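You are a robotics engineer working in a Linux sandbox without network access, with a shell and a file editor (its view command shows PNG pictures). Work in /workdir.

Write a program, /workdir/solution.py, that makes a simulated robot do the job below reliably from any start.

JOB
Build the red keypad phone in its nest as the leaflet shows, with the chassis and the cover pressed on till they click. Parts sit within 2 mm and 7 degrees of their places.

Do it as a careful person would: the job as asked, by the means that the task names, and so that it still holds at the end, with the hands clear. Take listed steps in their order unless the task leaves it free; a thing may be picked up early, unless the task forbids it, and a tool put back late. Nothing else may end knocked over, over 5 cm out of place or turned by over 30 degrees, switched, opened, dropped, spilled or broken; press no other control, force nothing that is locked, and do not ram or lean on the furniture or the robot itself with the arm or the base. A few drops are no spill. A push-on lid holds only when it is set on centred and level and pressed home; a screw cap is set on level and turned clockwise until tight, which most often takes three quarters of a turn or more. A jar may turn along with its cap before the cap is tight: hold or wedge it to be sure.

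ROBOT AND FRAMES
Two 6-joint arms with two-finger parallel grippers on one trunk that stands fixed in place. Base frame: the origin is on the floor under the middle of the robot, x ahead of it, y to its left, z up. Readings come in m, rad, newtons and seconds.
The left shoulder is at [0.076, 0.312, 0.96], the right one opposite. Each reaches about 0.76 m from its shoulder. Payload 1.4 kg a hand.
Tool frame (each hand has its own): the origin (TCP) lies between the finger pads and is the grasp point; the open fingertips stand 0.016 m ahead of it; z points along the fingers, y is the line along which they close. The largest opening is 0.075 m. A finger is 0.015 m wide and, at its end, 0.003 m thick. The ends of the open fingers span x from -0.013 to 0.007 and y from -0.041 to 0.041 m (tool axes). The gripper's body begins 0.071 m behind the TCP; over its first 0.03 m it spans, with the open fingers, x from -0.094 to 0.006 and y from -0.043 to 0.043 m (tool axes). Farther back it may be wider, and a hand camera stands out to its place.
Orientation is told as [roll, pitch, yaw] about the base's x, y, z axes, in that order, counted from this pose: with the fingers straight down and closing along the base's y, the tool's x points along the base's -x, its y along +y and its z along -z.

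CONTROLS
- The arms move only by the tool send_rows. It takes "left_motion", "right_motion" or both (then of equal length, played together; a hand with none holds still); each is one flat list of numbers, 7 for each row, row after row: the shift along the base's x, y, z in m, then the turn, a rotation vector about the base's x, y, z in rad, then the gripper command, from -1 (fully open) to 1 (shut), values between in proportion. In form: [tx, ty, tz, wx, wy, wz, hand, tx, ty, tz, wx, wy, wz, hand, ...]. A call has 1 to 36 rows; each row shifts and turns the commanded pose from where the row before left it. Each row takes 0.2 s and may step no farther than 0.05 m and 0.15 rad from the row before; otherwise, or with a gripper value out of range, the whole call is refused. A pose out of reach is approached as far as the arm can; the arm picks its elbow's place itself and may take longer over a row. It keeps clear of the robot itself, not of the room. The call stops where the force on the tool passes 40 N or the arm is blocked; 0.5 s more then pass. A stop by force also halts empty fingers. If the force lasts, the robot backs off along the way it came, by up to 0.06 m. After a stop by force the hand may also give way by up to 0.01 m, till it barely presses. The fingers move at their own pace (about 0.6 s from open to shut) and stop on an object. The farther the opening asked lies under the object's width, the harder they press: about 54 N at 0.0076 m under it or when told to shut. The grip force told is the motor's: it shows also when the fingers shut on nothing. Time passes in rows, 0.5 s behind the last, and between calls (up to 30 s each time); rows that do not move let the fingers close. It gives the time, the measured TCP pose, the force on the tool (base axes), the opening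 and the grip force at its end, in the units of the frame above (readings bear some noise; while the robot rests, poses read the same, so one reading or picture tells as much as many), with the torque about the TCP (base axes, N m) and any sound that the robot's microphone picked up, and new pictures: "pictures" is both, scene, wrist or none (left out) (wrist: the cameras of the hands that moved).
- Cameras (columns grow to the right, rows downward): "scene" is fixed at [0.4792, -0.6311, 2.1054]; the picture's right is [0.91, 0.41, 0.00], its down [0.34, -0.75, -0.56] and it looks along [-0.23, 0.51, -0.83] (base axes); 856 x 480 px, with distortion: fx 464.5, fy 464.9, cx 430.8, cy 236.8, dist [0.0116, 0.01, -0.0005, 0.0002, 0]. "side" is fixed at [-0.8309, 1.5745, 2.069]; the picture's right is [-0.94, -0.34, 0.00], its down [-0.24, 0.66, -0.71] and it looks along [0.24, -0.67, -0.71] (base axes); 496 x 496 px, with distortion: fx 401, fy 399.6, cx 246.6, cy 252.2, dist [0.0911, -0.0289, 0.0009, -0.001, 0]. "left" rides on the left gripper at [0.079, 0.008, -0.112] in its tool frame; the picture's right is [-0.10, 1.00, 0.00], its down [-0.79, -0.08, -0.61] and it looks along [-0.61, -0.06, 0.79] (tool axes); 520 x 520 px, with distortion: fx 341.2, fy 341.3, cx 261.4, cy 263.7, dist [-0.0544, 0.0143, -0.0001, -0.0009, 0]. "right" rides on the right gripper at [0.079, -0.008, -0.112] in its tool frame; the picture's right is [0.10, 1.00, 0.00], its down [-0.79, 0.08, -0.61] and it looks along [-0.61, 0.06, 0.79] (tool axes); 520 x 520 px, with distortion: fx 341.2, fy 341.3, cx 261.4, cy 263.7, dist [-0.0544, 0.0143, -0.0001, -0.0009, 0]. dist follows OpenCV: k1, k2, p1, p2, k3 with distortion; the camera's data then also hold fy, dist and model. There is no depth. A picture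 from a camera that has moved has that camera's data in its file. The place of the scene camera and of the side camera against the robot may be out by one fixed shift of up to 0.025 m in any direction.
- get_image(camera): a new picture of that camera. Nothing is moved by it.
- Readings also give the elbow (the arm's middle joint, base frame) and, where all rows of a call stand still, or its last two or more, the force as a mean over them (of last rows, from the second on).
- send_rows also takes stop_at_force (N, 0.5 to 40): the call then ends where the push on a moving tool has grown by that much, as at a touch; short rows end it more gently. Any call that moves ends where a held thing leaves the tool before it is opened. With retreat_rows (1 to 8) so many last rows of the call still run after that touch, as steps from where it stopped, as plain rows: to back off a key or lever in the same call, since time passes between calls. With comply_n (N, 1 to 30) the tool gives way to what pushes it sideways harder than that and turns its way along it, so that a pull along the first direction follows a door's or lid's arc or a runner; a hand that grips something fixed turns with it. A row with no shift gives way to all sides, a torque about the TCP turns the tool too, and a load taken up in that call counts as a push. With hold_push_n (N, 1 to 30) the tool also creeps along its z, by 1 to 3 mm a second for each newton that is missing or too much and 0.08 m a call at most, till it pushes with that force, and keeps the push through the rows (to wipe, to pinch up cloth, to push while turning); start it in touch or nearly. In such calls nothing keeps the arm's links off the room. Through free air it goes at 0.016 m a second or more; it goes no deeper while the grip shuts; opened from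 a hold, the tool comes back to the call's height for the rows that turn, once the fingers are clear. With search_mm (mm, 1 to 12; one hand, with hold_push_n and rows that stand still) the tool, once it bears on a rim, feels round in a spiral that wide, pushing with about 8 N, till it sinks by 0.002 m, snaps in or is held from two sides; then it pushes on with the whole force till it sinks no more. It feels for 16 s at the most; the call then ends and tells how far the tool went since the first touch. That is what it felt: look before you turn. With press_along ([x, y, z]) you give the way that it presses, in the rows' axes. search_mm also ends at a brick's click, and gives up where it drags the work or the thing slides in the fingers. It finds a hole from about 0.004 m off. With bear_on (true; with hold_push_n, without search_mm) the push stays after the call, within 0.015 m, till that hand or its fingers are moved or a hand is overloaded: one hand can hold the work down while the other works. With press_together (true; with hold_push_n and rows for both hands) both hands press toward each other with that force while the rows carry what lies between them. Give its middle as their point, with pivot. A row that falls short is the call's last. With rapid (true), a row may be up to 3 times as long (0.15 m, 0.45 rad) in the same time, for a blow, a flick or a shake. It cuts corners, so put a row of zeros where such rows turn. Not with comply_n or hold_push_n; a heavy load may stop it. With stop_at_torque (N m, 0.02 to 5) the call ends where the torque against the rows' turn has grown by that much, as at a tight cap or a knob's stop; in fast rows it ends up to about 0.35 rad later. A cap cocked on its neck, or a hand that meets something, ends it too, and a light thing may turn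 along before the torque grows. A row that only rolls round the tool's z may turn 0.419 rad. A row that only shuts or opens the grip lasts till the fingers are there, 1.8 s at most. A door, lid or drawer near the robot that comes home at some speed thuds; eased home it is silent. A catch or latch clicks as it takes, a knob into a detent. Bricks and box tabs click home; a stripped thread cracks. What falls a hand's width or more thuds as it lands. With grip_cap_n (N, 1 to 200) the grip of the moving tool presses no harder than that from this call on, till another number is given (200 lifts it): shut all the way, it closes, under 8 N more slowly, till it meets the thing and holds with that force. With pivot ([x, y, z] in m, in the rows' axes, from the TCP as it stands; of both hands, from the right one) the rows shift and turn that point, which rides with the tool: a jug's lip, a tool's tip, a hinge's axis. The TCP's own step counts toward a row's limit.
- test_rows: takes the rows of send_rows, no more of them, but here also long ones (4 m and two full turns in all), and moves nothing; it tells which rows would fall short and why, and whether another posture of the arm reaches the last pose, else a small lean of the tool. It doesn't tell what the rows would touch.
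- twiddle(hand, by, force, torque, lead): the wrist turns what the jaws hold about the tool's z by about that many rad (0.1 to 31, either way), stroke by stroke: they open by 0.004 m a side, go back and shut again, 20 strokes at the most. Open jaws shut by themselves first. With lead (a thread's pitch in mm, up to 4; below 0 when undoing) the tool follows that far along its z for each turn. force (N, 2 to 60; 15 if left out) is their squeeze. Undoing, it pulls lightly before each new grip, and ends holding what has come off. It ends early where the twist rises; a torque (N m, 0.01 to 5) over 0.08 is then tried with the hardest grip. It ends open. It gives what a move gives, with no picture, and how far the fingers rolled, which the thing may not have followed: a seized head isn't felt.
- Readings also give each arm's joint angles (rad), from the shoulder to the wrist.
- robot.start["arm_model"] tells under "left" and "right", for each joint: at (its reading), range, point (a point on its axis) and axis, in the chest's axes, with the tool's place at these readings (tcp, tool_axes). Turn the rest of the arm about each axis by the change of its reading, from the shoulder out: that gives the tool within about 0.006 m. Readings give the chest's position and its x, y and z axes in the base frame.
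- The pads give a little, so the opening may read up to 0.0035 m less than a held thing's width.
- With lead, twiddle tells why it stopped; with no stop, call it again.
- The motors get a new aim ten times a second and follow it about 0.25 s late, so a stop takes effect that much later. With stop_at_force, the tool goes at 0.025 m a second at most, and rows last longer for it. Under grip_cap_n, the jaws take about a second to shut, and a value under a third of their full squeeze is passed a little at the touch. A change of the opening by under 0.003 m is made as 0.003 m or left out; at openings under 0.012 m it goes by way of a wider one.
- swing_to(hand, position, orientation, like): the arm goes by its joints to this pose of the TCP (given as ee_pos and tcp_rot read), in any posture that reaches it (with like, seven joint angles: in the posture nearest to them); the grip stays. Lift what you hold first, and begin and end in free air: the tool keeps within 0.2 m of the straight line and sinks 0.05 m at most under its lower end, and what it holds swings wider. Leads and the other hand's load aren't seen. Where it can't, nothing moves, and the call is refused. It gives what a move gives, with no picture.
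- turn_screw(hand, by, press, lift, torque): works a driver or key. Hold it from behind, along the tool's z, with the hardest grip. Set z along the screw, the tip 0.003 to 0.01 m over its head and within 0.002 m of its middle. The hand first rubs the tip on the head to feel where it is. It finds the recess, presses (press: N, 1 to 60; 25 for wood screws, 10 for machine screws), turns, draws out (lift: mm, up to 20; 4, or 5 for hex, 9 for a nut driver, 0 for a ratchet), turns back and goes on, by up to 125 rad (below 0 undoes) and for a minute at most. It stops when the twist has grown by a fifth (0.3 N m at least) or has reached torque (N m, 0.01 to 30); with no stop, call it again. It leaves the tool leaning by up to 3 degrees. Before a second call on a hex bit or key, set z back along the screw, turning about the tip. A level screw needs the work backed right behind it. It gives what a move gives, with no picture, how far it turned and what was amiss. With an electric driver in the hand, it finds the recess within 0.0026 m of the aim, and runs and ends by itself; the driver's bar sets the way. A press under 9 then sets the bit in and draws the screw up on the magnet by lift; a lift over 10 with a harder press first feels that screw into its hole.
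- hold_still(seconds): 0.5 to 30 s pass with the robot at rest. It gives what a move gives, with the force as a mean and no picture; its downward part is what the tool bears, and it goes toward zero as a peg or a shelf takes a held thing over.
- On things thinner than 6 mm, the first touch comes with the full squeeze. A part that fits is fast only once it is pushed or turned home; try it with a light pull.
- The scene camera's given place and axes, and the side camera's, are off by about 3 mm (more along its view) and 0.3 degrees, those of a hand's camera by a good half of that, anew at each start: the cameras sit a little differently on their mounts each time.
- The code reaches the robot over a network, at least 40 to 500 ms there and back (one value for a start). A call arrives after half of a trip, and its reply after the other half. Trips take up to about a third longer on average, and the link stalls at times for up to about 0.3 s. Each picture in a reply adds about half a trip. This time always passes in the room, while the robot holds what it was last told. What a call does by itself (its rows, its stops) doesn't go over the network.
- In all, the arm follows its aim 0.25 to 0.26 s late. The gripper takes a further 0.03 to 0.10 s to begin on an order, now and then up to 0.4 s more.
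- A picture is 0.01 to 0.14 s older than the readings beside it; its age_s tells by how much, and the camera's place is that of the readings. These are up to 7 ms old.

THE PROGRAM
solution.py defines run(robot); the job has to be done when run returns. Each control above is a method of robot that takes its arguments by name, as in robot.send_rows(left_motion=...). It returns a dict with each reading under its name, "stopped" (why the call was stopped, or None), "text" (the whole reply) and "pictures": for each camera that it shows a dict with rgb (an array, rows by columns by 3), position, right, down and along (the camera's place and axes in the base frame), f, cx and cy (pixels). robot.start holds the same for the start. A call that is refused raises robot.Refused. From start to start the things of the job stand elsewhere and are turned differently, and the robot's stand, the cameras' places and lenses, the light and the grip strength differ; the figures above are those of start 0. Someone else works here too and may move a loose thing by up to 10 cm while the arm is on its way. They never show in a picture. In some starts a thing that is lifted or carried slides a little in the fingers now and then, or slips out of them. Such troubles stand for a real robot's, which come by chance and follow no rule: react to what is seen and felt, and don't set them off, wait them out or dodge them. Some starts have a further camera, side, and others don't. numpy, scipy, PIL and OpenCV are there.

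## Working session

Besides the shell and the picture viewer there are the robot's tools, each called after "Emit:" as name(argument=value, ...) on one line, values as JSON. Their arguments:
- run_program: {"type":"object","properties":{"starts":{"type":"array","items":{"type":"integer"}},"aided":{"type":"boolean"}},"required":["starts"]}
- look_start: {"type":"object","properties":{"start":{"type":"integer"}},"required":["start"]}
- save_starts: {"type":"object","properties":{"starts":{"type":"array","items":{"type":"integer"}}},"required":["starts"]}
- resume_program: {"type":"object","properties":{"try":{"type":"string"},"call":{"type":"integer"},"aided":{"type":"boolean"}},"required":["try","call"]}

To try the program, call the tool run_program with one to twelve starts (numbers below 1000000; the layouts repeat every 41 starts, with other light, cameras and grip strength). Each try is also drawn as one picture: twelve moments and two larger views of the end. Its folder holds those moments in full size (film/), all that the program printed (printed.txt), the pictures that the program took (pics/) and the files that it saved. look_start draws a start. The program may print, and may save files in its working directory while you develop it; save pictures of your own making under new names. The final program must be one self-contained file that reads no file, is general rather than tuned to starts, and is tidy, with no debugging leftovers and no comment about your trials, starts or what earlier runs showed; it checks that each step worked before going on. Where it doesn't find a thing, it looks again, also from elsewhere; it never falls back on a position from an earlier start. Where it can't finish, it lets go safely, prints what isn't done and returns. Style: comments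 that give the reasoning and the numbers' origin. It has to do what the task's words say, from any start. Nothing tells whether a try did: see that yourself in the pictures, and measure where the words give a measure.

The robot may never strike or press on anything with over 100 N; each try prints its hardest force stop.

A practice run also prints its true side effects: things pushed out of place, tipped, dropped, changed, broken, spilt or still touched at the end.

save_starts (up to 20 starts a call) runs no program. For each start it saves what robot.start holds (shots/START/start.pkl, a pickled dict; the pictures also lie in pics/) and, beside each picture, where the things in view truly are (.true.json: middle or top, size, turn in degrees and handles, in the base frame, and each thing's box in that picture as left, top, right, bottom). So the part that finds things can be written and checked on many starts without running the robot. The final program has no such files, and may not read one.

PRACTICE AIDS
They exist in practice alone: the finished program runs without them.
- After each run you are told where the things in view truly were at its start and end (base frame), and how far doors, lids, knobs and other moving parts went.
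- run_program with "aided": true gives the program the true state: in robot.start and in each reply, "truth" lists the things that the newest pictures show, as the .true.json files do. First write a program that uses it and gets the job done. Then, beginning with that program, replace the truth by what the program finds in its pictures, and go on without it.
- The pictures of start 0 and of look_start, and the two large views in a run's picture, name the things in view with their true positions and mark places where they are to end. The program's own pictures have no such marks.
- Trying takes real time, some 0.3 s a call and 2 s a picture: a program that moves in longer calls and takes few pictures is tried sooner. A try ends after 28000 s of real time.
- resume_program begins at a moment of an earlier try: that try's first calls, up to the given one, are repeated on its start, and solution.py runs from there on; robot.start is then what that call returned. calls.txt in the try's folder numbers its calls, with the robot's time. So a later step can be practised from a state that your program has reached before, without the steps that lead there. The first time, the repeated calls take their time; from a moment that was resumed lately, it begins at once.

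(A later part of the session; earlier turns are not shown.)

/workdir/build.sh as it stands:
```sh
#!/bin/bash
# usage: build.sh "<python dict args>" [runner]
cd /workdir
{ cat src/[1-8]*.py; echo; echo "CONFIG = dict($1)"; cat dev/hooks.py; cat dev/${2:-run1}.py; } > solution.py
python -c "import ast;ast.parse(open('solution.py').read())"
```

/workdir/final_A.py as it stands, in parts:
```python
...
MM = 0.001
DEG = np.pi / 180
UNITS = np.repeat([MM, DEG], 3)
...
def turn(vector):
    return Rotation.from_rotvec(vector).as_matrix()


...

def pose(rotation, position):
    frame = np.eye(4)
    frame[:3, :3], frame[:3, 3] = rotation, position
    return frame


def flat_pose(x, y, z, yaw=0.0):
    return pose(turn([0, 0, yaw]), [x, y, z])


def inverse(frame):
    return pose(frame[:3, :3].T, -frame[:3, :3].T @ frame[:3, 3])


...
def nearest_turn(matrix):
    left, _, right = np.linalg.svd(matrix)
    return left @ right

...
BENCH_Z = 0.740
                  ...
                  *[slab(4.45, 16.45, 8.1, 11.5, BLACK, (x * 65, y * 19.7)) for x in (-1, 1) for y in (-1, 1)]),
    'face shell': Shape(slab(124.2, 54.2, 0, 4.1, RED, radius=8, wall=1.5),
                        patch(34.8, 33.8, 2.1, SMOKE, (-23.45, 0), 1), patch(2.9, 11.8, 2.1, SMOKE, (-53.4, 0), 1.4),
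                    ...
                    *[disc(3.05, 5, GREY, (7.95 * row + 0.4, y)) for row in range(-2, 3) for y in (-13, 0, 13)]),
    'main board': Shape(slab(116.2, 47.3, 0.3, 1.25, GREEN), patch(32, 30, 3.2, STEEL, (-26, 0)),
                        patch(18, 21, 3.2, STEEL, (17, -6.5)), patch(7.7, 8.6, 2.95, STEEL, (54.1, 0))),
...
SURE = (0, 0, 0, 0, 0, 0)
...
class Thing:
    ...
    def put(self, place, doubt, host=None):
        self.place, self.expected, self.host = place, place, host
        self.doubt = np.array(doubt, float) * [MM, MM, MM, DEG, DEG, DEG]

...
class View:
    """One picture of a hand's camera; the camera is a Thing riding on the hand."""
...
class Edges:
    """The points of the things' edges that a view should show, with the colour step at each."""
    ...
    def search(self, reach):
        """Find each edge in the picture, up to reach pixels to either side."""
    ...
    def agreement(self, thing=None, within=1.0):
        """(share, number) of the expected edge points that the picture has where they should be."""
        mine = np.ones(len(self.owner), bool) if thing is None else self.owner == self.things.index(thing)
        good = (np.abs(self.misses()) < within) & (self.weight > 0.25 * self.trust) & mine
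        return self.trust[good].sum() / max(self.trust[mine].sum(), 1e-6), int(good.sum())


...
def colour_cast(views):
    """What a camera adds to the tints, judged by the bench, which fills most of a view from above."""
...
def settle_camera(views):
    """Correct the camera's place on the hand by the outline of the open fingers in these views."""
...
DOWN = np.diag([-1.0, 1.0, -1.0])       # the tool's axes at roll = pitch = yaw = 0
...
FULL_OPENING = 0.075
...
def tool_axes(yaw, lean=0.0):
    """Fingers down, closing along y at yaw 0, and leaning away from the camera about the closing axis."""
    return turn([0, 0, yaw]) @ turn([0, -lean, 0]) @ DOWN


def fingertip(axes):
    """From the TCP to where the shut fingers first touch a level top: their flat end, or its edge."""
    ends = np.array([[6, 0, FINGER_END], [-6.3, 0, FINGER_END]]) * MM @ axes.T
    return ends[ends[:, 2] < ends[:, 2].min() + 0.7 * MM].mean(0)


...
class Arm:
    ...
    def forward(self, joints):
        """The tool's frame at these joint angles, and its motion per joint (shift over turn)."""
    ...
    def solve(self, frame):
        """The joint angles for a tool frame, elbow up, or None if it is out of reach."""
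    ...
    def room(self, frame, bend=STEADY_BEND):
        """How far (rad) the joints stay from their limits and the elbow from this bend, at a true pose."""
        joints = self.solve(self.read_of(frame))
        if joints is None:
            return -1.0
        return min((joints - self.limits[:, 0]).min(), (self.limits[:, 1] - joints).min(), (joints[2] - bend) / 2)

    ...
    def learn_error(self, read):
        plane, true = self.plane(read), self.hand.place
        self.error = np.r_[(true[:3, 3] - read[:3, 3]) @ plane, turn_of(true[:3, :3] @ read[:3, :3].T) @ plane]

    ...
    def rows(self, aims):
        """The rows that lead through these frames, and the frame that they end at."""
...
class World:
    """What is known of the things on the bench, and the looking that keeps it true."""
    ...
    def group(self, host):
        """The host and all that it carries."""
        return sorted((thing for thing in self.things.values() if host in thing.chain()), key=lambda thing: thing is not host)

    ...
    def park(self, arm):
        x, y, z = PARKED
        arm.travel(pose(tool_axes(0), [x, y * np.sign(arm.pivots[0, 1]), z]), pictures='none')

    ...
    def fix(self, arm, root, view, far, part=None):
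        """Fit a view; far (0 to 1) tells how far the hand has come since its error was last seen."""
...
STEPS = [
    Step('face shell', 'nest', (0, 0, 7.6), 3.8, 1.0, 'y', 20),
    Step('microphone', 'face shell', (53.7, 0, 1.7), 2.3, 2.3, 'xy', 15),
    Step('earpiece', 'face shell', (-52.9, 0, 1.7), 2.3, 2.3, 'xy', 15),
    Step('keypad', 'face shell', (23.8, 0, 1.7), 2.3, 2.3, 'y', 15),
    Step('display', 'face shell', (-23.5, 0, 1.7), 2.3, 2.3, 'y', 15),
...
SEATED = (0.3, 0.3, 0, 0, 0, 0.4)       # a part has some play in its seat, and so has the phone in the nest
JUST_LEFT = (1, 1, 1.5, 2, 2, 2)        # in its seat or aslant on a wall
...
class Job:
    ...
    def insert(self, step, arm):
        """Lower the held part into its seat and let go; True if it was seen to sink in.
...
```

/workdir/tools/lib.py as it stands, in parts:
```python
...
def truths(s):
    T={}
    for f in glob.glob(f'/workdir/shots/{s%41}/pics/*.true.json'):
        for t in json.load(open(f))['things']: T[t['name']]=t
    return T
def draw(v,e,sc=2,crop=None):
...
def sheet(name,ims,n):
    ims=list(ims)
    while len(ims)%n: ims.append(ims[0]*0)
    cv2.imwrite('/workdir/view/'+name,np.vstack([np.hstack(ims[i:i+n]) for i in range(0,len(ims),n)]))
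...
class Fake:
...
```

```bash
cd /workdir && cat src/35_find.py | sed -n 1,151p; ls runs/057_start327/pics | grep png | head -12 | tr '\n' ' '
```

```text
# ----------------------------------------------------------------- finding

def colour_cast(views):
    """What a camera adds to the tints, judged by the bench, which fills most of a view from above."""
    seen = np.concatenate([tints(view.smooth[view.free][::7]) for view in views]) - tints(BENCH)
    cast_now = np.zeros(3)
    for width in (0.25, 0.15, 0.08):
        cast_now = np.median(seen[np.abs(seen - cast_now)[:, :2].max(1) < width], 0)
    return cast_now


def unlikeness(seen, colour):
    """0 for the same colour, 1 for another one. Glare pales strong colours, shadows darken all."""
    wanted = tints(colour)
    off = seen - wanted
    spread = 0.09 + 0.3 * np.hypot(wanted[..., 0], wanted[..., 1])
    return 1 - np.exp(-0.5 * ((off[..., :2] ** 2).sum(-1) / spread ** 2 + (off[..., 2] / 0.55) ** 2))


def top_grid(part, count, share=1.0):
    """A grid of points over this share of a part's top, in its own frame."""
    steps = np.linspace(-share / 2, share / 2, count)
    x, y = np.meshgrid(steps * part.shape.size[0], steps * part.shape.size[1])
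    return np.c_[x.ravel(), y.ravel(), np.full(count * count, part.shape.high[0, 2])]


def resemblance(view, things, part):
    """How far (0 to 1) the picture has the part's colours rather than those of what is behind it."""
    spots, eye = apply(part.frame, top_grid(part, 15, 0.85)), view.camera.frame[:3, 3]
    _, colours, owner = cast(things, eye, spots - eye)
    behind = hues(cast([thing for thing in things if thing is not part], eye, spots - eye)[1])
    pixels = view.project(spots)
    seen = hues(view.colours(pixels[None]).clip(0))[0] - view.cast * [1, 1, 0.4]
    # 0 at the colour behind, 1 at the part's; a spot counts by how much these two differ.
    step = hues(colours) - behind
    weight = (step ** 2).sum(1) + 1e-9
    share = np.clip(((seen - behind) * step).sum(1) / weight, 0, 1)
    weight = np.minimum(weight, 0.1) * (owner == things.index(part)) * view.shows(pixels)
    return (share * weight).sum() / (weight.sum() + 0.05)


def heights(things, points):
    """The height of the topmost surface over each point of the bench."""
    above = np.r_[points[:, :2].mean(0), 50]
    rays = np.c_[points[:, :2], np.full(len(points), BENCH_Z)] - above
    return above[2] + rays[:, 2] * cast(things, above, rays)[0]


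def rested(things, part, frame):
    """How the part lies when it is let down on the things at this frame's x, y and turn."""
    level = flat_pose(*frame[:2, 3], 0, yaw_of(frame))
    grid = top_grid(part, 15, 0.95) * [1, 1, 0]
    # Its underside is the plane that is lowest at its middle of all those that clear the things.
    z, *slope = linprog([1, 0, 0], -np.c_[np.ones(len(grid)), grid[:, :2]], -heights(things, apply(level, grid)),
                        bounds=[(None, None), (-1, 1), (-1, 1)]).x
    return level @ pose(turn(np.arctan([slope[1], -slope[0], 0])), [0, 0, z])


def sightings(view, group, others, area, cell, count=3):
    """Likely places (score, frame) of group[0], with what it carries, in the area (x0, x1, y0, y1).

    The picture is laid flat on the level of the thing's top, and the thing's colours as seen
    from above are slid over it at every turn. A cell counts as far as it looks more like the
    thing than like the grounds; a band round the thing counts against it if it looks alike too.
    """
    thing = group[0]
    frame, size = thing.frame, thing.shape.size
    radius = np.hypot(*size[:2]) / 2 + 3 * cell
    half = int(radius / cell)
    xs, ys = (np.arange(low - half * cell, high + half * cell, cell) for low, high in (area[:2], area[2:]))
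    level = frame[2, 3] + thing.shape.high[0, 2]
    grid = np.stack(np.broadcast_arrays(xs[:, None], ys, level), -1)
    pixels, eye = view.project(grid), view.camera.frame[:3, 3]
    seen, shown = tints(view.colours(pixels)) - view.cast, view.shows(pixels)
    behind = cast(others, eye, (grid - eye).reshape(-1, 3))[1].reshape(grid.shape)
    grounds = [behind, BENCH] + [BLUE] * bool(others and thing.name not in KITS)
    ground = np.min([unlikeness(seen, colour) for colour in grounds], 0)

    steps = np.arange(-2 * half, 2 * half + 1) * cell / 2
    spots = apply(frame, np.stack(np.broadcast_arrays(steps[:, None], steps, size[2]), -1).reshape(-1, 3))
    above = frame[:3, 3] + [0, 0, 50]
    _, colours, owner = cast(group, above, spots - above)
    covered = (owner >= 0).reshape(len(steps), -1).astype(np.float32)
    palette, which, amount = np.unique(colours[owner >= 0], axis=0, return_inverse=True, return_counts=True)
    layers = []
    for number, colour in enumerate(palette):
        gain = (ground - unlikeness(seen, colour)) * shown
        if amount[number] >= 8:
            stencil = np.zeros(len(owner), np.float32)
            stencil[np.nonzero(owner >= 0)[0][which.ravel() == number]] = 1
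            # The small marks tell which way round the thing lies, so they count the more.
            layers.append((gain, stencil.reshape(covered.shape) * min(3, float(amount.max() / amount[number]) ** 0.5)))
        if number == amount.argmax():
            layers.append((-np.maximum(gain, 0), cv2.dilate(covered, np.ones((9, 9))) - covered))

    turn_step = min(15 * DEG, 1.5 * cell / radius)
    yaws = np.linspace(-np.pi, np.pi, 2 * int(np.pi / turn_step), endpoint=False)
    best, best_yaw = -np.inf, 0
    for yaw in yaws:
        warp = cv2.getRotationMatrix2D((2 * half, 2 * half), yaw / DEG, 1)
        score = sum(cv2.matchTemplate(gain.astype(np.float32), cv2.blur(cv2.warpAffine(stencil, warp, covered.shape),
                                                                        (3, 3))[::2, ::2], cv2.TM_CCORR)
                    for gain, stencil in layers) / covered.sum() * 4
        best, best_yaw = np.maximum(best, score), np.where(score > best, yaw, best_yaw)
    found = []
    rows, columns = np.indices(best.shape)
    while len(found) < count and best.max() > 0.1:
        row, column = np.unravel_index(best.argmax(), best.shape)
        found.append((best.max(), flat_pose(xs[row + half], ys[column + half], frame[2, 3], best_yaw[row, column])))
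        best[np.hypot(rows - row, columns - column) * cell < size[:2].min() / 2 + cell] = 0
    return found


def settle_camera(views):
    """Correct the camera's place on the hand by the outline of the open fingers in these views."""
    view, camera = views[0], views[0].camera
    # The dark fingers stay put while the ground changes, so the brightest picture shows them clean.
    bright = np.max([other.smooth.max(2) for other in views], 0)
    corners = np.array([finger_points(FINGER_OUTLINE, side, view.opening) for side in (-1, 1)])
    spots = [(a, b, share) for a, b, count in ((0, 1, 5), (1, 2, 25), (3, 4, 20), (4, 5, 15), (0, 3, 2))
             for share in np.linspace(0.15, 0.8, count)]
    points = np.concatenate([[side[a] + (side[b] - side[a]) * share for a, b, share in spots] for side in corners])
    ahead = points + 1e-3 * np.concatenate([[side[b] - side[a] for a, b, _ in spots] for side in corners])
    inner = np.repeat([finger_points([(0, 2, -10)], side, view.opening)[0] for side in (-1, 1)], len(spots), 0)
    given, step = camera.place, np.zeros(6)
    firmness = np.repeat([1 / (1.5 * MM) ** 2, 1 / (0.17 * DEG) ** 2], 3)

    def shown(where, step):
        return view.pixels(apply(inverse(nudged(given, step)), where))

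    for reach in (14, 10, 8, 6, 4, 3, 2, 2):
        pixels = shown(points, step)
        normal = (shown(ahead, step) - pixels)[:, ::-1] * [-1, 1]
        normal *= np.sign(((pixels - shown(inner, step)) * normal).sum(1, keepdims=True))
        normal /= np.linalg.norm(normal, axis=1, keepdims=True)
        across = np.arange(-reach, reach + 0.01, 0.25)
        grid = (pixels[:, None] + normal[:, None] * across[:, None]).astype(np.float32)
        profile = cv2.remap(bright, grid[..., 0], grid[..., 1], cv2.INTER_CUBIC)
        rise = np.gradient(profile, axis=1) * (profile < 170)
        peak = np.maximum(rise - 0.7 * rise.max(1, keepdims=True), 0) + 1e-9
        peak *= np.abs(across - across[rise.argmax(1), None]) < 1.5
        misses = -(peak * across).sum(1) / peak.sum(1)
        weight = 4 * (rise.max(1) > 4) / (1 + (misses / (reach / 8 + 0.1)) ** 2)
        slopes = np.stack([((shown(points, step + 1e-5 * unit) - pixels) * normal).sum(1) / 1e-5 for unit in np.eye(6)], 1)
        step -= np.linalg.solve(slopes.T @ (slopes * weight[:, None]) + np.diag(firmness),
                                slopes.T @ (weight * misses) + firmness * step)
    camera.put(nudged(given, step), SURE, camera.host)
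    for other in views:
        other.free = other.free_of_hand()
000_left.png 000_right.png 000_scene.png 000_side.png 001_left.png 002_left.png 004_left.png 007_right.png 009_right.png 010_right.png 015_left.png 018_left.png 
```

View /workdir/runs/057_start321/film.png

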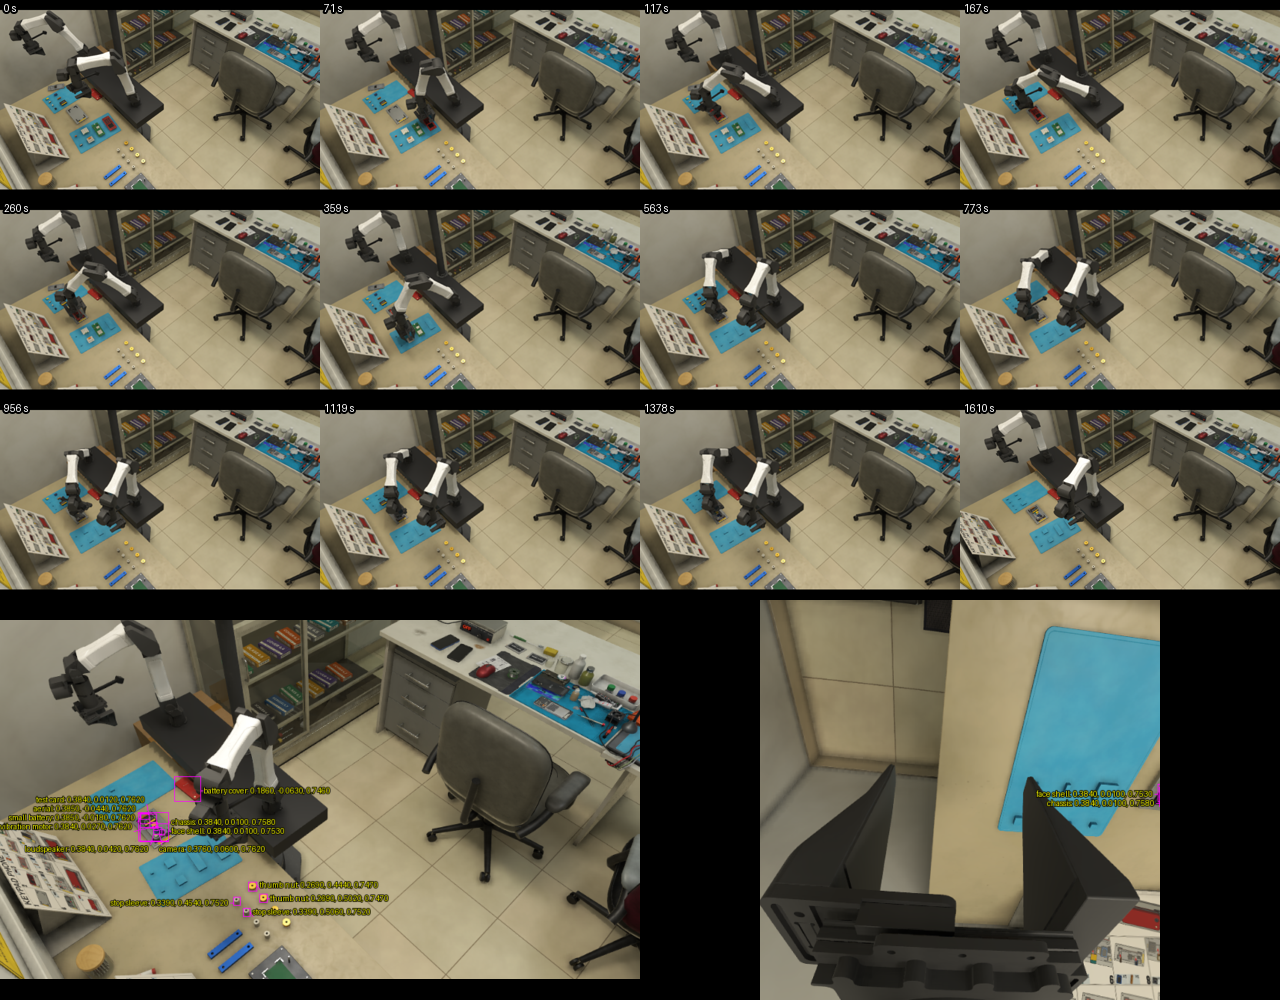

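```bash
cd /workdir && cat > /tmp/a.py <<'EOF'
import sys; sys.path.insert(0,'/workdir/tools')
from lib import *
for s in range(41):
    T=truths(s)
    out=[]
    for n in ('chassis','battery cover'):
        t=T.get(n)
        if t is None: out.append(f'{n[:4]} ?'); continue
        c=t.get('centre') or t.get('middle')
        if c[0]<0.25 or c[0]>0.58 or np.hypot(c[0]-0.076,abs(c[1])-0.312)>0.5: out.append(f"{n[:4]} {c[0]:.3f} {c[1]:.3f} {c[2]:.3f} y{t['yaw']:.0f}")
    if out: print(s,out)
EOF
python /tmp/a.py; grep -l "swing" runs/*/log.txt | while read f; do echo $f $(grep -c "\] swing" $f) $(grep "\] swung" $f | tail -1 | cut -c1-120); done | tail -30; grep -l "swing" dev/*.py
```

```text
2 ['chas 0.245 -0.129 0.749 y-83', 'batt 0.599 -0.301 0.744 y19']
3 ['chas 0.211 -0.250 0.749 y-105', 'batt 0.238 0.021 0.744 y158']
4 ['chas 0.239 0.016 0.746 y28', 'batt 0.516 0.047 0.744 y-91']
6 ['batt 0.218 -0.065 0.744 y-81']
8 ['chas 0.234 -0.143 0.746 y-34', 'batt 0.236 -0.385 0.747 y104']
11 ['chas 0.243 -0.308 0.749 y-89', 'batt 0.231 0.053 0.744 y92']
12 ['chas 0.226 -0.278 0.749 y-42', 'batt 0.238 -0.093 0.746 y92']
20 ['batt 0.234 -0.363 0.747 y-46']
22 ['chas 0.189 -0.112 0.746 y90']
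24 ['chas 0.221 -0.183 0.748 y-109']
32 ['chas 0.239 -0.120 0.748 y166', 'batt 0.204 -0.317 0.746 y99']
33 ['batt 0.693 -0.300 0.744 y-103']
34 ['batt 0.186 -0.063 0.746 y-84']
35 ['chas 0.242 -0.062 0.748 y62']
37 ['batt 0.588 -0.160 0.744 y116']
runs/045_start3/log.txt 1 [132|9|122] swung [ 268.2 -297.0 742.6] -106.56 T[270 -295 0 y-107 t2]
runs/045_start63/log.txt 1 [276|9|161] swung [ 251.8 -106.4 741.9] 90.82 T[279 -103 0 y84 t0]
runs/045_start65/log.txt 1 [157|9|120] swung [ 247.5 -210.8 743.1] -161.05 T[249 -216 3 y-160 t0]
runs/046_start3/log.txt 1 [125|9|117] swung [ 239.2 -248.3 742.9] -64.34 T[239 -246 3 y-64 t0]
runs/046_start6/log.txt 1 [166|9|119] swung [271.9 -58.5 740.0] -94.47 T[269 -63 0 y-93 t0]
runs/046_start63/log.txt 1 [349|9|161] swung [ 239.6 -103.0 739.6] 24.21 T[239 -119 0 y27 t0]
runs/046_start73/log.txt 1 [151|9|129] swung [ 226.0 -320.2 742.9] 118.18 T[226 -317 0 y118 t3]
runs/046_start74/log.txt 4 [117|18|242] swung [ 648.5 -292.6 740.0] -119.84 T[639 -284 0 y-119 t0]
runs/046_start75/log.txt 2 [516|12|191] swung [255.0 -69.8 741.9] -139.71 T[252 -77 0 y-139 t2]
runs/046_start78/log.txt 1 [40|9|109] swung [ 562.4 -165.1 740.1] 77.22 T[559 -165 0 y77 t0]
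runs/047_start104/log.txt 2 [488|12|329] swung [ 233.7 -107.1 739.9] 7.45 T[235 -115 0 y9 t0]
runs/047_start114/log.txt 1 [151|9|150] swung [ 235.5 -314.9 743.0] 135.48 T[235 -311 0 y135 t3]
runs/047_start115/log.txt 1 [34|9|110] swung [ 659.1 -286.1 739.9] -129.10 T[660 -283 0 y-129 t0]
runs/047_start119/log.txt 2 [66|12|159] swung [ 598.6 -171.0 740.1] 83.10 T[593 -173 0 y83 t0]
runs/048_start129/log.txt 2 [1448|220|1901] swung [299.2 -64.3 739.7] -102.94 T[295 -69 0 y-101 t0]
runs/048_start145/log.txt 10 [753|75|578] swung [ 207.9 -104.5 739.7] 74.61 T[208 -113 0 y76 t0]
runs/050_start147/log.txt 2 [977|172|1467] swung [313.1 -69.8 743.0] -8.40 T[312 -74 3 y-8 t0]
runs/050_start155/log.txt 1 [803|161|1252] swung [ 237.5 -315.7 743.1] 128.54 T[237 -313 0 y129 t3]
runs/050_start157/log.txt 2 [1147|172|1348] swung [253.2 -63.7 741.7] -133.64 T[250 -73 0 y-133 t2]
runs/050_start160/log.txt 3 [548|118|769] swung [163.8 88.9 740.0] -66.47
runs/054_start167/log.txt 2 [448|77|674] swung [ 258.7 -221.4 743.0] -82.50 T[259 -218 3 y-83 t0]
dev/exp1.py
dev/exp16.py
dev/exp2.py
dev/exp3.py
```

```bash
cd /workdir && cat > /tmp/b.py <<'EOF'
import sys; sys.path.insert(0,'/workdir/tools')
from lib import *
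st=pickle.load(open('/workdir/shots/327/start.pkl','rb'))
W=World(Fake(st)); arm=W.arms['left']; lens0=arm.camera.place
def load(n,opening=FULL_OPENING):
    p=json.load(open(f'/workdir/runs/057_start327/pics/{n:03d}_left.json')); p['rgb']=cv2.imread(f'/workdir/runs/057_start327/pics/{n:03d}_left.png')[...,::-1].copy()
    cam=pose(nearest_turn(np.c_[p['right'],p['down'],p['along']]),p['position'])
    v=View(p,arm.camera,opening); v.read=cam@inverse(lens0); v.cast=arm.cast; return v
vs=[load(n) for n in (1,2,4)]; settle_camera(vs); arm.cast=colour_cast(vs)
W['nest'].put(flat_pose(0.434,-0.04,BENCH_Z,-90*DEG),SURE); W.known=[W['nest']]
for s in STEPS[:6]:
    W[s.part].put(flat_pose(*np.array(s.seat)*MM),SEATED,W[s.host]); W.known.append(W[s.part])
part=W['main board']
ims=[]
def trial(n,far,opening=FULL_OPENING):
    v=load(n,opening); arm.read=v.read
    part.put(flat_pose(0,0,6.3*MM),JUST_LEFT,W['face shell'])
    e=W.fix(arm,W['nest'],v,far,part)
    if e is not None: arm.learn_error(v.read)
    print(n,far,e and e.agreement(),arm.error/UNITS)
    if e is None:
        e=Edges(v,W.known); e.search(3)
    ims.append(draw(v,e,1))
trial(429,1,0.047); trial(429,0,0.047); trial(433,0.2); trial(435,0.35); trial(437,1); trial(439,1)
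sheet('c.png',ims,3)
EOF
python /tmp/b.py
```

```text
429 1 (np.float64(0.8956047790459407), 462) [ -1.44 -10.13   3.57  -0.4   -3.39   1.71]
429 0 (np.float64(0.8925580225154895), 464) [ -1.45 -10.13   3.6   -0.38  -3.45   1.73]
433 0.2 (np.float64(0.4159305705181963), 299) [ 14.5  -12.03  12.74  -0.62  -3.83   1.01]
435 0.35 (np.float64(0.8999304869083922), 397) [  0.89 -12.93   3.93  -0.96  -3.51   1.51]
437 1 (np.float64(0.914401069639121), 430) [  0.34 -11.18   0.86   0.12  -4.51   1.59]
439 1 (np.float64(0.9216984843867809), 434) [  0.5  -10.62   1.12   0.13  -4.52   1.65]
```

```bash
cd /workdir && cat >> /tmp/b.py <<'EOF'
print('--- from good error')
good=arm.error.copy()
import itertools
for d in ([0,0,0],[0,0,10],[0,0,-10],[10,0,0],[-10,0,0],[0,10,0],[0,-10,0],[0,0,20],[15,0,15]):
    arm.error=np.array([-1.45,-10.13,3.6,-0.38,-3.45,1.73])*UNITS+np.r_[d,0,0,0]*MM; print(d,end=' '); trial(433,1)
sheet('c.png',ims[2:3]+ims[6:],4)
print(json.load(open('/workdir/runs/057_start327/pics/433_left.json')))
EOF
python /tmp/b.py; sed -n 378,395p runs/057_start327/calls.txt | tr '\n' ';'
```

```text
429 1 (np.float64(0.8956047790459407), 462) [ -1.44 -10.13   3.57  -0.4   -3.39   1.71]
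429 0 (np.float64(0.8925580225154895), 464) [ -1.45 -10.13   3.6   -0.38  -3.45   1.73]
433 0.2 (np.float64(0.4159305705181963), 299) [ 14.5  -12.03  12.74  -0.62  -3.83   1.01]
435 0.35 (np.float64(0.8999304869083922), 397) [  0.89 -12.93   3.93  -0.96  -3.51   1.51]
437 1 (np.float64(0.914401069639121), 430) [  0.34 -11.18   0.86   0.12  -4.51   1.59]
439 1 (np.float64(0.9216984843867809), 434) [  0.5  -10.62   1.12   0.13  -4.52   1.65]
--- from good error
[0, 0, 0] 433 1 (np.float64(0.9121668179650062), 479) [ 12.56 -10.8   17.06  -0.64  -6.93   1.92]
[0, 0, 10] 433 1 (np.float64(0.7080270176495443), 397) [12.58 -9.54 16.59 -1.51 -6.44  2.09]
[0, 0, -10] 433 1 (np.float64(0.40609600183772804), 245) [ 14.4  -12.4    8.37  -1.85  -2.36   0.94]
[10, 0, 0] 433 1 (np.float64(0.8969618791688291), 477) [ 12.56 -10.7   17.03  -0.72  -6.91   1.95]
[-10, 0, 0] 433 1 (np.float64(0.7658897616965873), 416) [ 12.58 -10.66  16.98  -0.79  -6.9    1.96]
[0, 10, 0] 433 1 (np.float64(0.9295368806140724), 472) [ 12.56 -10.74  17.03  -0.7   -6.93   1.94]
[0, -10, 0] 433 1 (np.float64(0.7476432433492591), 420) [ 12.62 -10.63  16.95  -0.81  -6.85   1.96]
[0, 0, 20] 433 1 (np.float64(0.8935712742052667), 477) [ 12.55 -10.71  17.04  -0.71  -6.92   1.94]
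[15, 0, 15] 433 1 (np.float64(0.8946744386980247), 480) [ 12.55 -10.7   17.04  -0.71  -6.92   1.95]
{'position': [0.4757, 0.0525, 0.8826], 'right': [0.9429, -0.3289, -0.054], 'down': [-0.1934, -0.6717, 0.7152], 'along': [-0.2714, -0.6638, -0.6969], 'f': 341.2, 'cx': 261.4, 'cy': 263.7, 'fy': 341.3, 'dist': [-0.0544, 0.0143, -0.0001, -0.0009, 0], 'model': 'radial', 'age_s': 0.094}
378 669.8 s send_rows;379 672.1 s send_rows;380 673.0 s send_rows;381 674.0 s send_rows;382 674.9 s send_rows;383 675.8 s send_rows;384 676.7 s send_rows;385 677.6 s send_rows;386 679.8 s send_rows;387 681.1 s send_rows;388 683.0 s send_rows;389 684.5 s send_rows;390 692.2 s send_rows;391 697.3 s send_rows;392 698.7 s send_rows;393 702.5 s send_rows;394 703.9 s send_rows;395 708.2 s send_rows;
```

View /workdir/view/c.png

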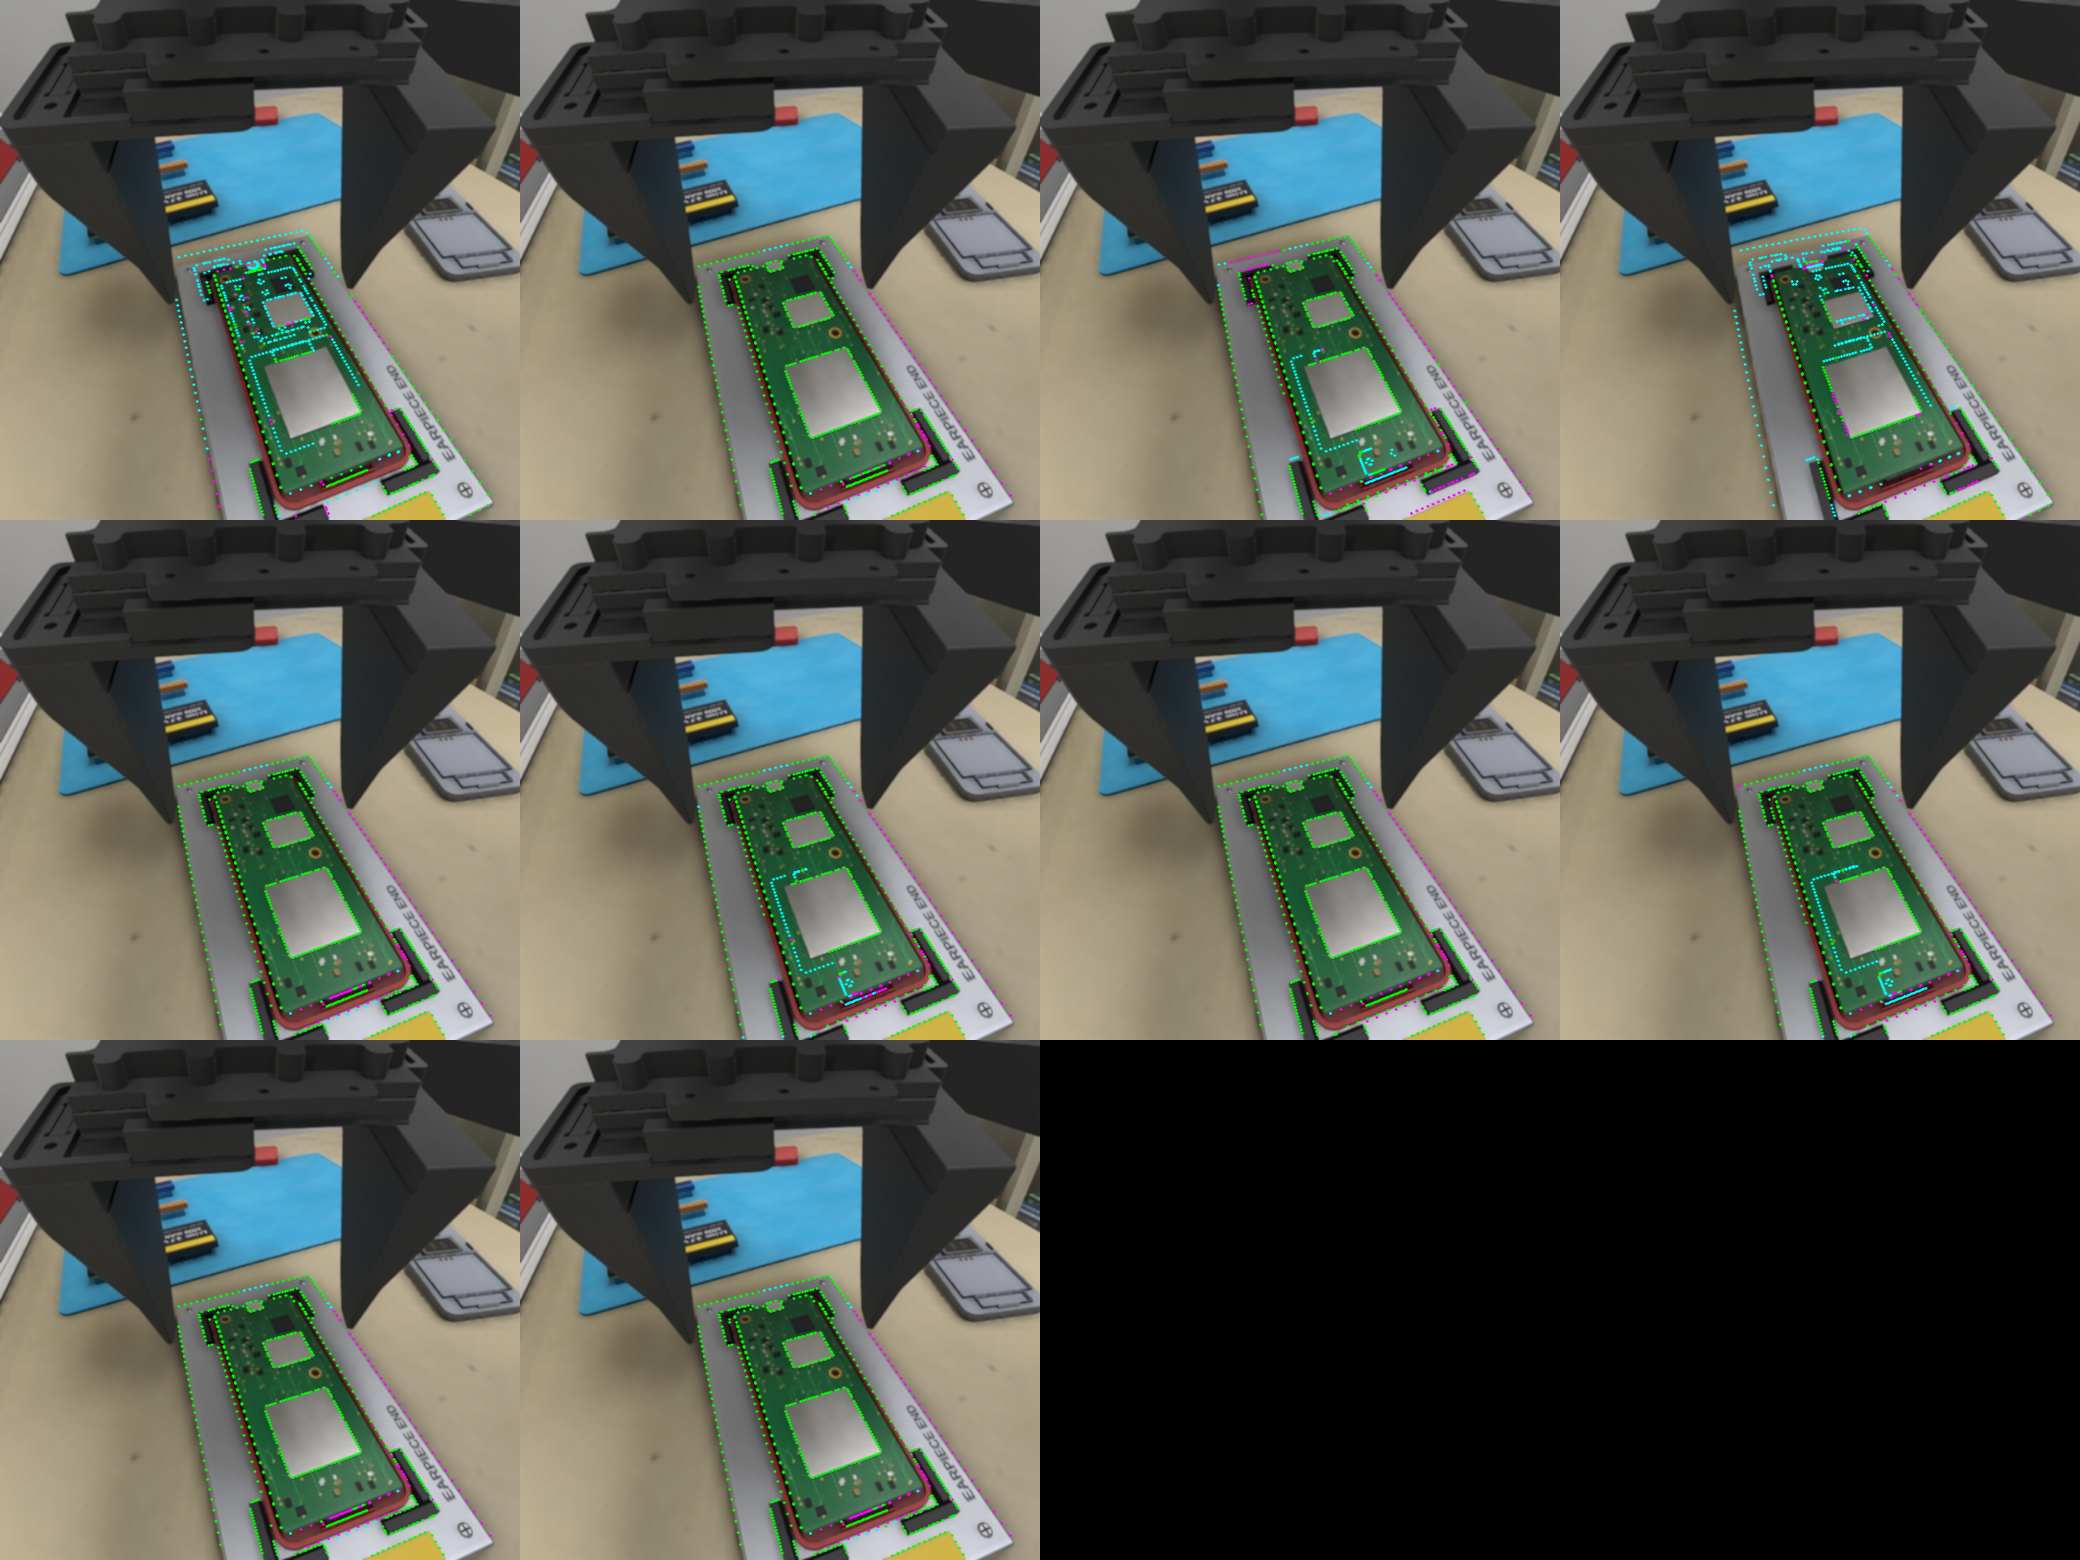

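```bash
cd /workdir && grep -E "swing|swung|TROUBLE|grip |\]   at|held" runs/048_start145/log.txt | cut -c1-200 | tail -60 | grep -v "  at"; echo; grep -E "\] swing|swung|TROUBLE" runs/047_start104/log.txt runs/046_start63/log.txt runs/050_start157/log.txt runs/046_start75/log.txt | cut -c1-230; cat dev/exp16.py
```

```text
[18|6|65] grip right 180 15 direct
[63|9|122] TROUBLE the face shell is not where it was T[231 203 7 y-95 t11]
[87|11|135] grip left 180 0 staged
[101|15|162] held  [ 1.1 -0.0  0.6  0.0  0.2  0.2] slant 0 (0.94 464) opening -1.10 16.40 T[232 203 10 y-95 t0]
[109|16|182] grip right 180 0 direct
[121|20|203] held  [ 0.1  0.0 -0.0 -0.3  0.2  0.1] slant 0 (0.98 469) opening -0.90 16.50 T[257 -6 0 y150 t0]
[149|26|246] grip left 90 10 direct
[160|30|265] held  [-0.1  2.2  0.3  0.3 -0.2 -0.1] slant 0 (0.87 33) opening -0.80 12.40 T[461 139 11 y-95 t0]
[181|35|292] grip left 0 0 direct
[194|39|317] held  [ 0.6 -0.1 -0.1  0.2  0.3  1.5] slant 0 (1 52) opening -0.70 11.40 T[469 222 11 y-95 t2]
[225|45|351] grip left 0 5 direct
[237|49|374] held  [ 0.4 -0.0  0.4  0.6  0.0  0.0] slant 0 (1 156) opening -0.70 10.30 T[395 145 10 y-95 t0]
[250|54|396] grip left 0 5 direct
[260|58|416] held  [-0.0  0.0  0.2  0.1 -0.2 -0.3] slant 0 (1 110) opening -0.70 14.70 T[404 228 10 y-95 t1]
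[277|63|439] grip left 0 5 direct
[288|67|462] held  [ 0.6 -0.1  0.2  0.1 -0.3 -0.0] slant 0.02 (0.98 222) opening -0.60 13.90 T[322 194 10 y-95 t0]
[728|72|504] swing left [168.5 -80.3 762.6] [223.0 -84.0 762.6] [ 0.0 30.0  0.0] [ 221.1 -120.7] 43.96 T[189 -112 0 y90 t0]
[753|75|578] swung [ 207.9 -104.5  739.7] 74.61 T[208 -113 0 y76 t0]
[894|75|588] swing left [182.6 -48.7 760.6] [251.1 -70.0 760.5] [0.0 0.0 0.0] [ 223.6 -116.7] 29.61 T[208 -113 0 y76 t0]
[895|76|611] TROUBLE the chassis is not where it was T[208 -113 0 y76 t0]
[1037|78|626] swing left [182.6 -48.4 760.8] [251.1 -69.7 760.7] [0.0 0.0 0.0] [ 223.6 -116.4] 29.62 T[208 -113 0 y76 t0]
[1038|79|647] TROUBLE the chassis is not where it was T[208 -113 0 y76 t0]
[1180|81|661] swing left [182.6 -48.5 760.8] [251.1 -69.8 760.7] [0.0 0.0 0.0] [ 223.6 -116.5] 29.65 T[208 -113 0 y76 t0]
[1181|82|681] TROUBLE the chassis is not where it was T[208 -113 0 y76 t0]
[1323|84|697] swing left [182.6 -48.5 761.0] [251.1 -69.7 760.9] [0.0 0.0 0.0] [ 223.7 -116.4] 29.75 T[208 -113 0 y76 t0]
[1324|85|718] TROUBLE the chassis is not where it was T[208 -113 0 y76 t0]
[1464|87|735] swing left [182.9 -48.3 760.1] [251.3 -69.8 760.1] [0.0 0.0 0.0] [ 223.7 -116.5] 29.44 T[208 -113 0 y76 t0]
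[1465|88|756] TROUBLE the chassis is not where it was T[208 -113 0 y76 t0]
[1605|90|772] swing left [182.9 -48.4 760.0] [251.3 -69.9 760.0] [0.0 0.0 0.0] [ 223.7 -116.6] 29.43 T[208 -113 0 y76 t0]
[1606|91|792] TROUBLE the chassis is not where it was T[208 -113 0 y76 t0]
[1746|93|807] swing left [182.9 -48.1 760.4] [251.3 -69.7 760.4] [0.0 0.0 0.0] [ 223.6 -116.3] 29.43 T[208 -113 0 y76 t0]
[1747|94|831] TROUBLE the chassis is not where it was T[208 -113 0 y76 t0]
[1889|96|851] swing left [182.6 -48.5 760.8] [251.1 -69.7 760.7] [0.0 0.0 0.0] [ 223.7 -116.5] 29.75 T[208 -113 0 y76 t0]
[1890|97|876] TROUBLE the chassis is not where it was T[208 -113 0 y76 t0]
[2030|99|896] swing left [182.8 -48.0 760.7] [251.3 -69.5 760.6] [0.0 0.0 0.0] [ 223.7 -116.2] 29.48 T[208 -113 0 y76 t0]

runs/047_start104/log.txt:[351|6|118] swing left [ 159.9 -120.6  763.5] [ 214.5 -118.7  763.5] [ 0.0 30.0  0.0] [213.9 -82.1] 134.15 T[189 -112 0 y90 t0]
runs/047_start104/log.txt:[373|9|249] swung [219.9 -96.7 739.9] 61.54 T[222 -103 0 y63 t0]
runs/047_start104/log.txt:[470|9|263] swing left [207.9 -36.7 760.9] [269.8 -73.0 760.8] [0.0 0.0 0.0] [ 232.4 -112.2] 16.54 T[222 -103 0 y63 t0]
runs/047_start104/log.txt:[488|12|329] swung [ 233.7 -107.1  739.9] 7.45 T[235 -115 0 y9 t0]
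runs/046_start63/log.txt:[327|6|61] swing left [162.8 -80.6 762.3] [223.3 -84.4 762.3] [ 0.0 30.0  0.0] [ 221.4 -121.1] 43.96 T[189 -112 0 y90 t0]
runs/046_start63/log.txt:[349|9|161] swung [ 239.6 -103.0  739.6] 24.21 T[239 -119 0 y27 t0]
runs/050_start157/log.txt:[949|166|1217] swing left [155.3 -83.3 764.2] [221.1 -74.0 764.2] [ 0.0 30.0  0.0] [216.4 -37.5] -39.28 T[186 -63 0 y-84 t2]
runs/050_start157/log.txt:[974|169|1283] swung [208.1 -50.4 741.5] -89.12 T[206 -60 0 y-88 t1]
runs/050_start157/log.txt:[1123|169|1290] swing left [168.6 -26.1 762.3] [241.2 -27.7 762.3] [0.0 0.0 0.0] [243.4 -64.4] -134.12 T[206 -60 0 y-88 t1]
runs/050_start157/log.txt:[1147|172|1348] swung [253.2 -63.7 741.7] -133.64 T[250 -73 0 y-133 t2]
runs/046_start75/log.txt:[336|6|63] swing left [161.9 -82.4 764.2] [221.8 -74.1 764.2] [ 0.0 30.0  0.0] [217.3 -37.5] -39.62 T[186 -63 0 y-84 t2]
runs/046_start75/log.txt:[358|9|135] swung [212.2 -50.2 741.8] -95.95 T[209 -59 0 y-95 t1]
runs/046_start75/log.txt:[497|9|142] swing left [175.9 -21.4 762.9] [247.8 -31.6 762.8] [0.0 0.0 0.0] [245.6 -68.2] -140.95 T[209 -59 0 y-95 t1]
runs/046_start75/log.txt:[516|12|191] swung [255.0 -69.8 741.9] -139.71 T[252 -77 0 y-139 t2]
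def run(robot):
    job, index = begin(robot)
    W = job.world
    try:
        W.survey()
        checkpoint(W, 0)
        W['face shell'].put(flat_pose(0, 0, 0.0076), SURE, W['nest'])
        for step in (STEPS[6], STEPS[14]):
            part = W[step.part]
            seat = W['nest'].frame @ flat_pose(0, 0, 0.0126 if step.part == 'chassis' else 0.021)
            swung_any = False
            for k in range(4):
                t0 = time.time()
                grip, stage = plan(W, step, seat, [])
                note('plan', step.part, part.frame[:2, 3] / MM, yaw_of(part.frame) / DEG, grip and name_of(grip), None if stage is None else stage[:2, 3] / MM, time.time() - t0)
                if grip is not None: break
                swung_any = True
                job.swing(part)
            print(step.part, 'swings', k, grip and name_of(grip))
            if swung_any and grip:
                job.arm, job.grip = grip.arm, grip
                job.pick(step, grip, exact=stage is None)
                job.unload(grip.arm)
                note('unloaded', truth(part))
        job.withdraw()
    except Exception: print(''.join(traceback.format_exc().splitlines(True)[-5:]))
```

```bash
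cd /workdir && cat > dev/exp22.py <<'EOF'
def run(robot):
    import re
    W = World(robot)
    arms = W.arms
    for arm in arms.values(): W.park(arm)
    shown = 0
    for side, arm in arms.items():
        for y in (-0.11, -0.02):
            for yaw in (0, 45, 90, 135, 180, -135, -90, -45):
                out = []
                for tilt in (0, 15, 30, 45):
                    axes = turn([0, tilt * DEG, 0]) @ tool_axes(yaw * DEG)
                    xs = np.arange(0.26, 0.109, -0.01)
                    frames = [pose(axes, np.array([x, y, 0.745]) - fingertip(axes)) for x in xs]
                    good = [(x, f) for x, f in zip(xs, frames) if arm.room(f, 0.45) > 0.03]
                    if not good:
                        out.append('   --    '); continue
                    end = arm.solve(good[0][1])
                    aims = [arm.forward(arm.joints + (end - arm.joints) * s)[0] for s in (1 / 3, 2 / 3)] + [f for _, f in good]
                    try: text = robot.test_rows(**arm.rows(aims)[0])['text']
                    except robot.Refused as e:
                        out.append('refused'); continue
                    if 'body' in text and shown < 2: shown += 1; print(text)
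                    m = re.search(r'rows? (\d+)', text) if 'body' in text else None
                    first = int(m.group(1)) - 3 if m else len(good)
                    out.append(f"{good[0][0]*1000:.0f}>{good[first-1][0]*1000:.0f}{'b' if m else 'j'}" if first > 0 else '  body   ')
                print(side, y, f'{yaw:5d}', *out)
    print(turn([0, 30 * DEG, 0]) @ DOWN @ [0, 0, 1], tool_axes(0, 30 * DEG) @ [0, 0, 1])
EOF
./build.sh "most=3000" exp22; tail -42 runs/057_start321/calls.txt | awk '{print $2,$4}' | tr '\n' ';'; grep -c test_rows runs/057_start321/calls.txt
```

```text
1435.9 test_rows;1442.3 test_rows;1447.3 send_rows;1453.4 send_rows;1455.8 send_rows;1456.8 send_rows;1459.6 send_rows;1460.7 send_rows;1464.4 send_rows;1465.5 send_rows;1466.5 send_rows;1467.6 send_rows;1470.9 send_rows;1472.5 send_rows;1475.2 send_rows;1476.8 send_rows;1478.3 send_rows;1480.8 send_rows;1482.5 send_rows;1484.4 send_rows;1485.7 send_rows;1487.0 send_rows;1488.1 send_rows;1489.4 send_rows;1492.3 send_rows;1492.6 test_rows;1495.1 send_rows;1497.2 test_rows;1498.6 send_rows;1500.5 test_rows;1502.2 send_rows;1502.9 test_rows;1506.8 send_rows;1516.5 send_rows;1527.3 send_rows;1539.2 send_rows;1554.6 send_rows;1565.2 send_rows;1576.0 send_rows;1589.2 send_rows;1599.4 send_rows;1610.0 send_rows;38
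```

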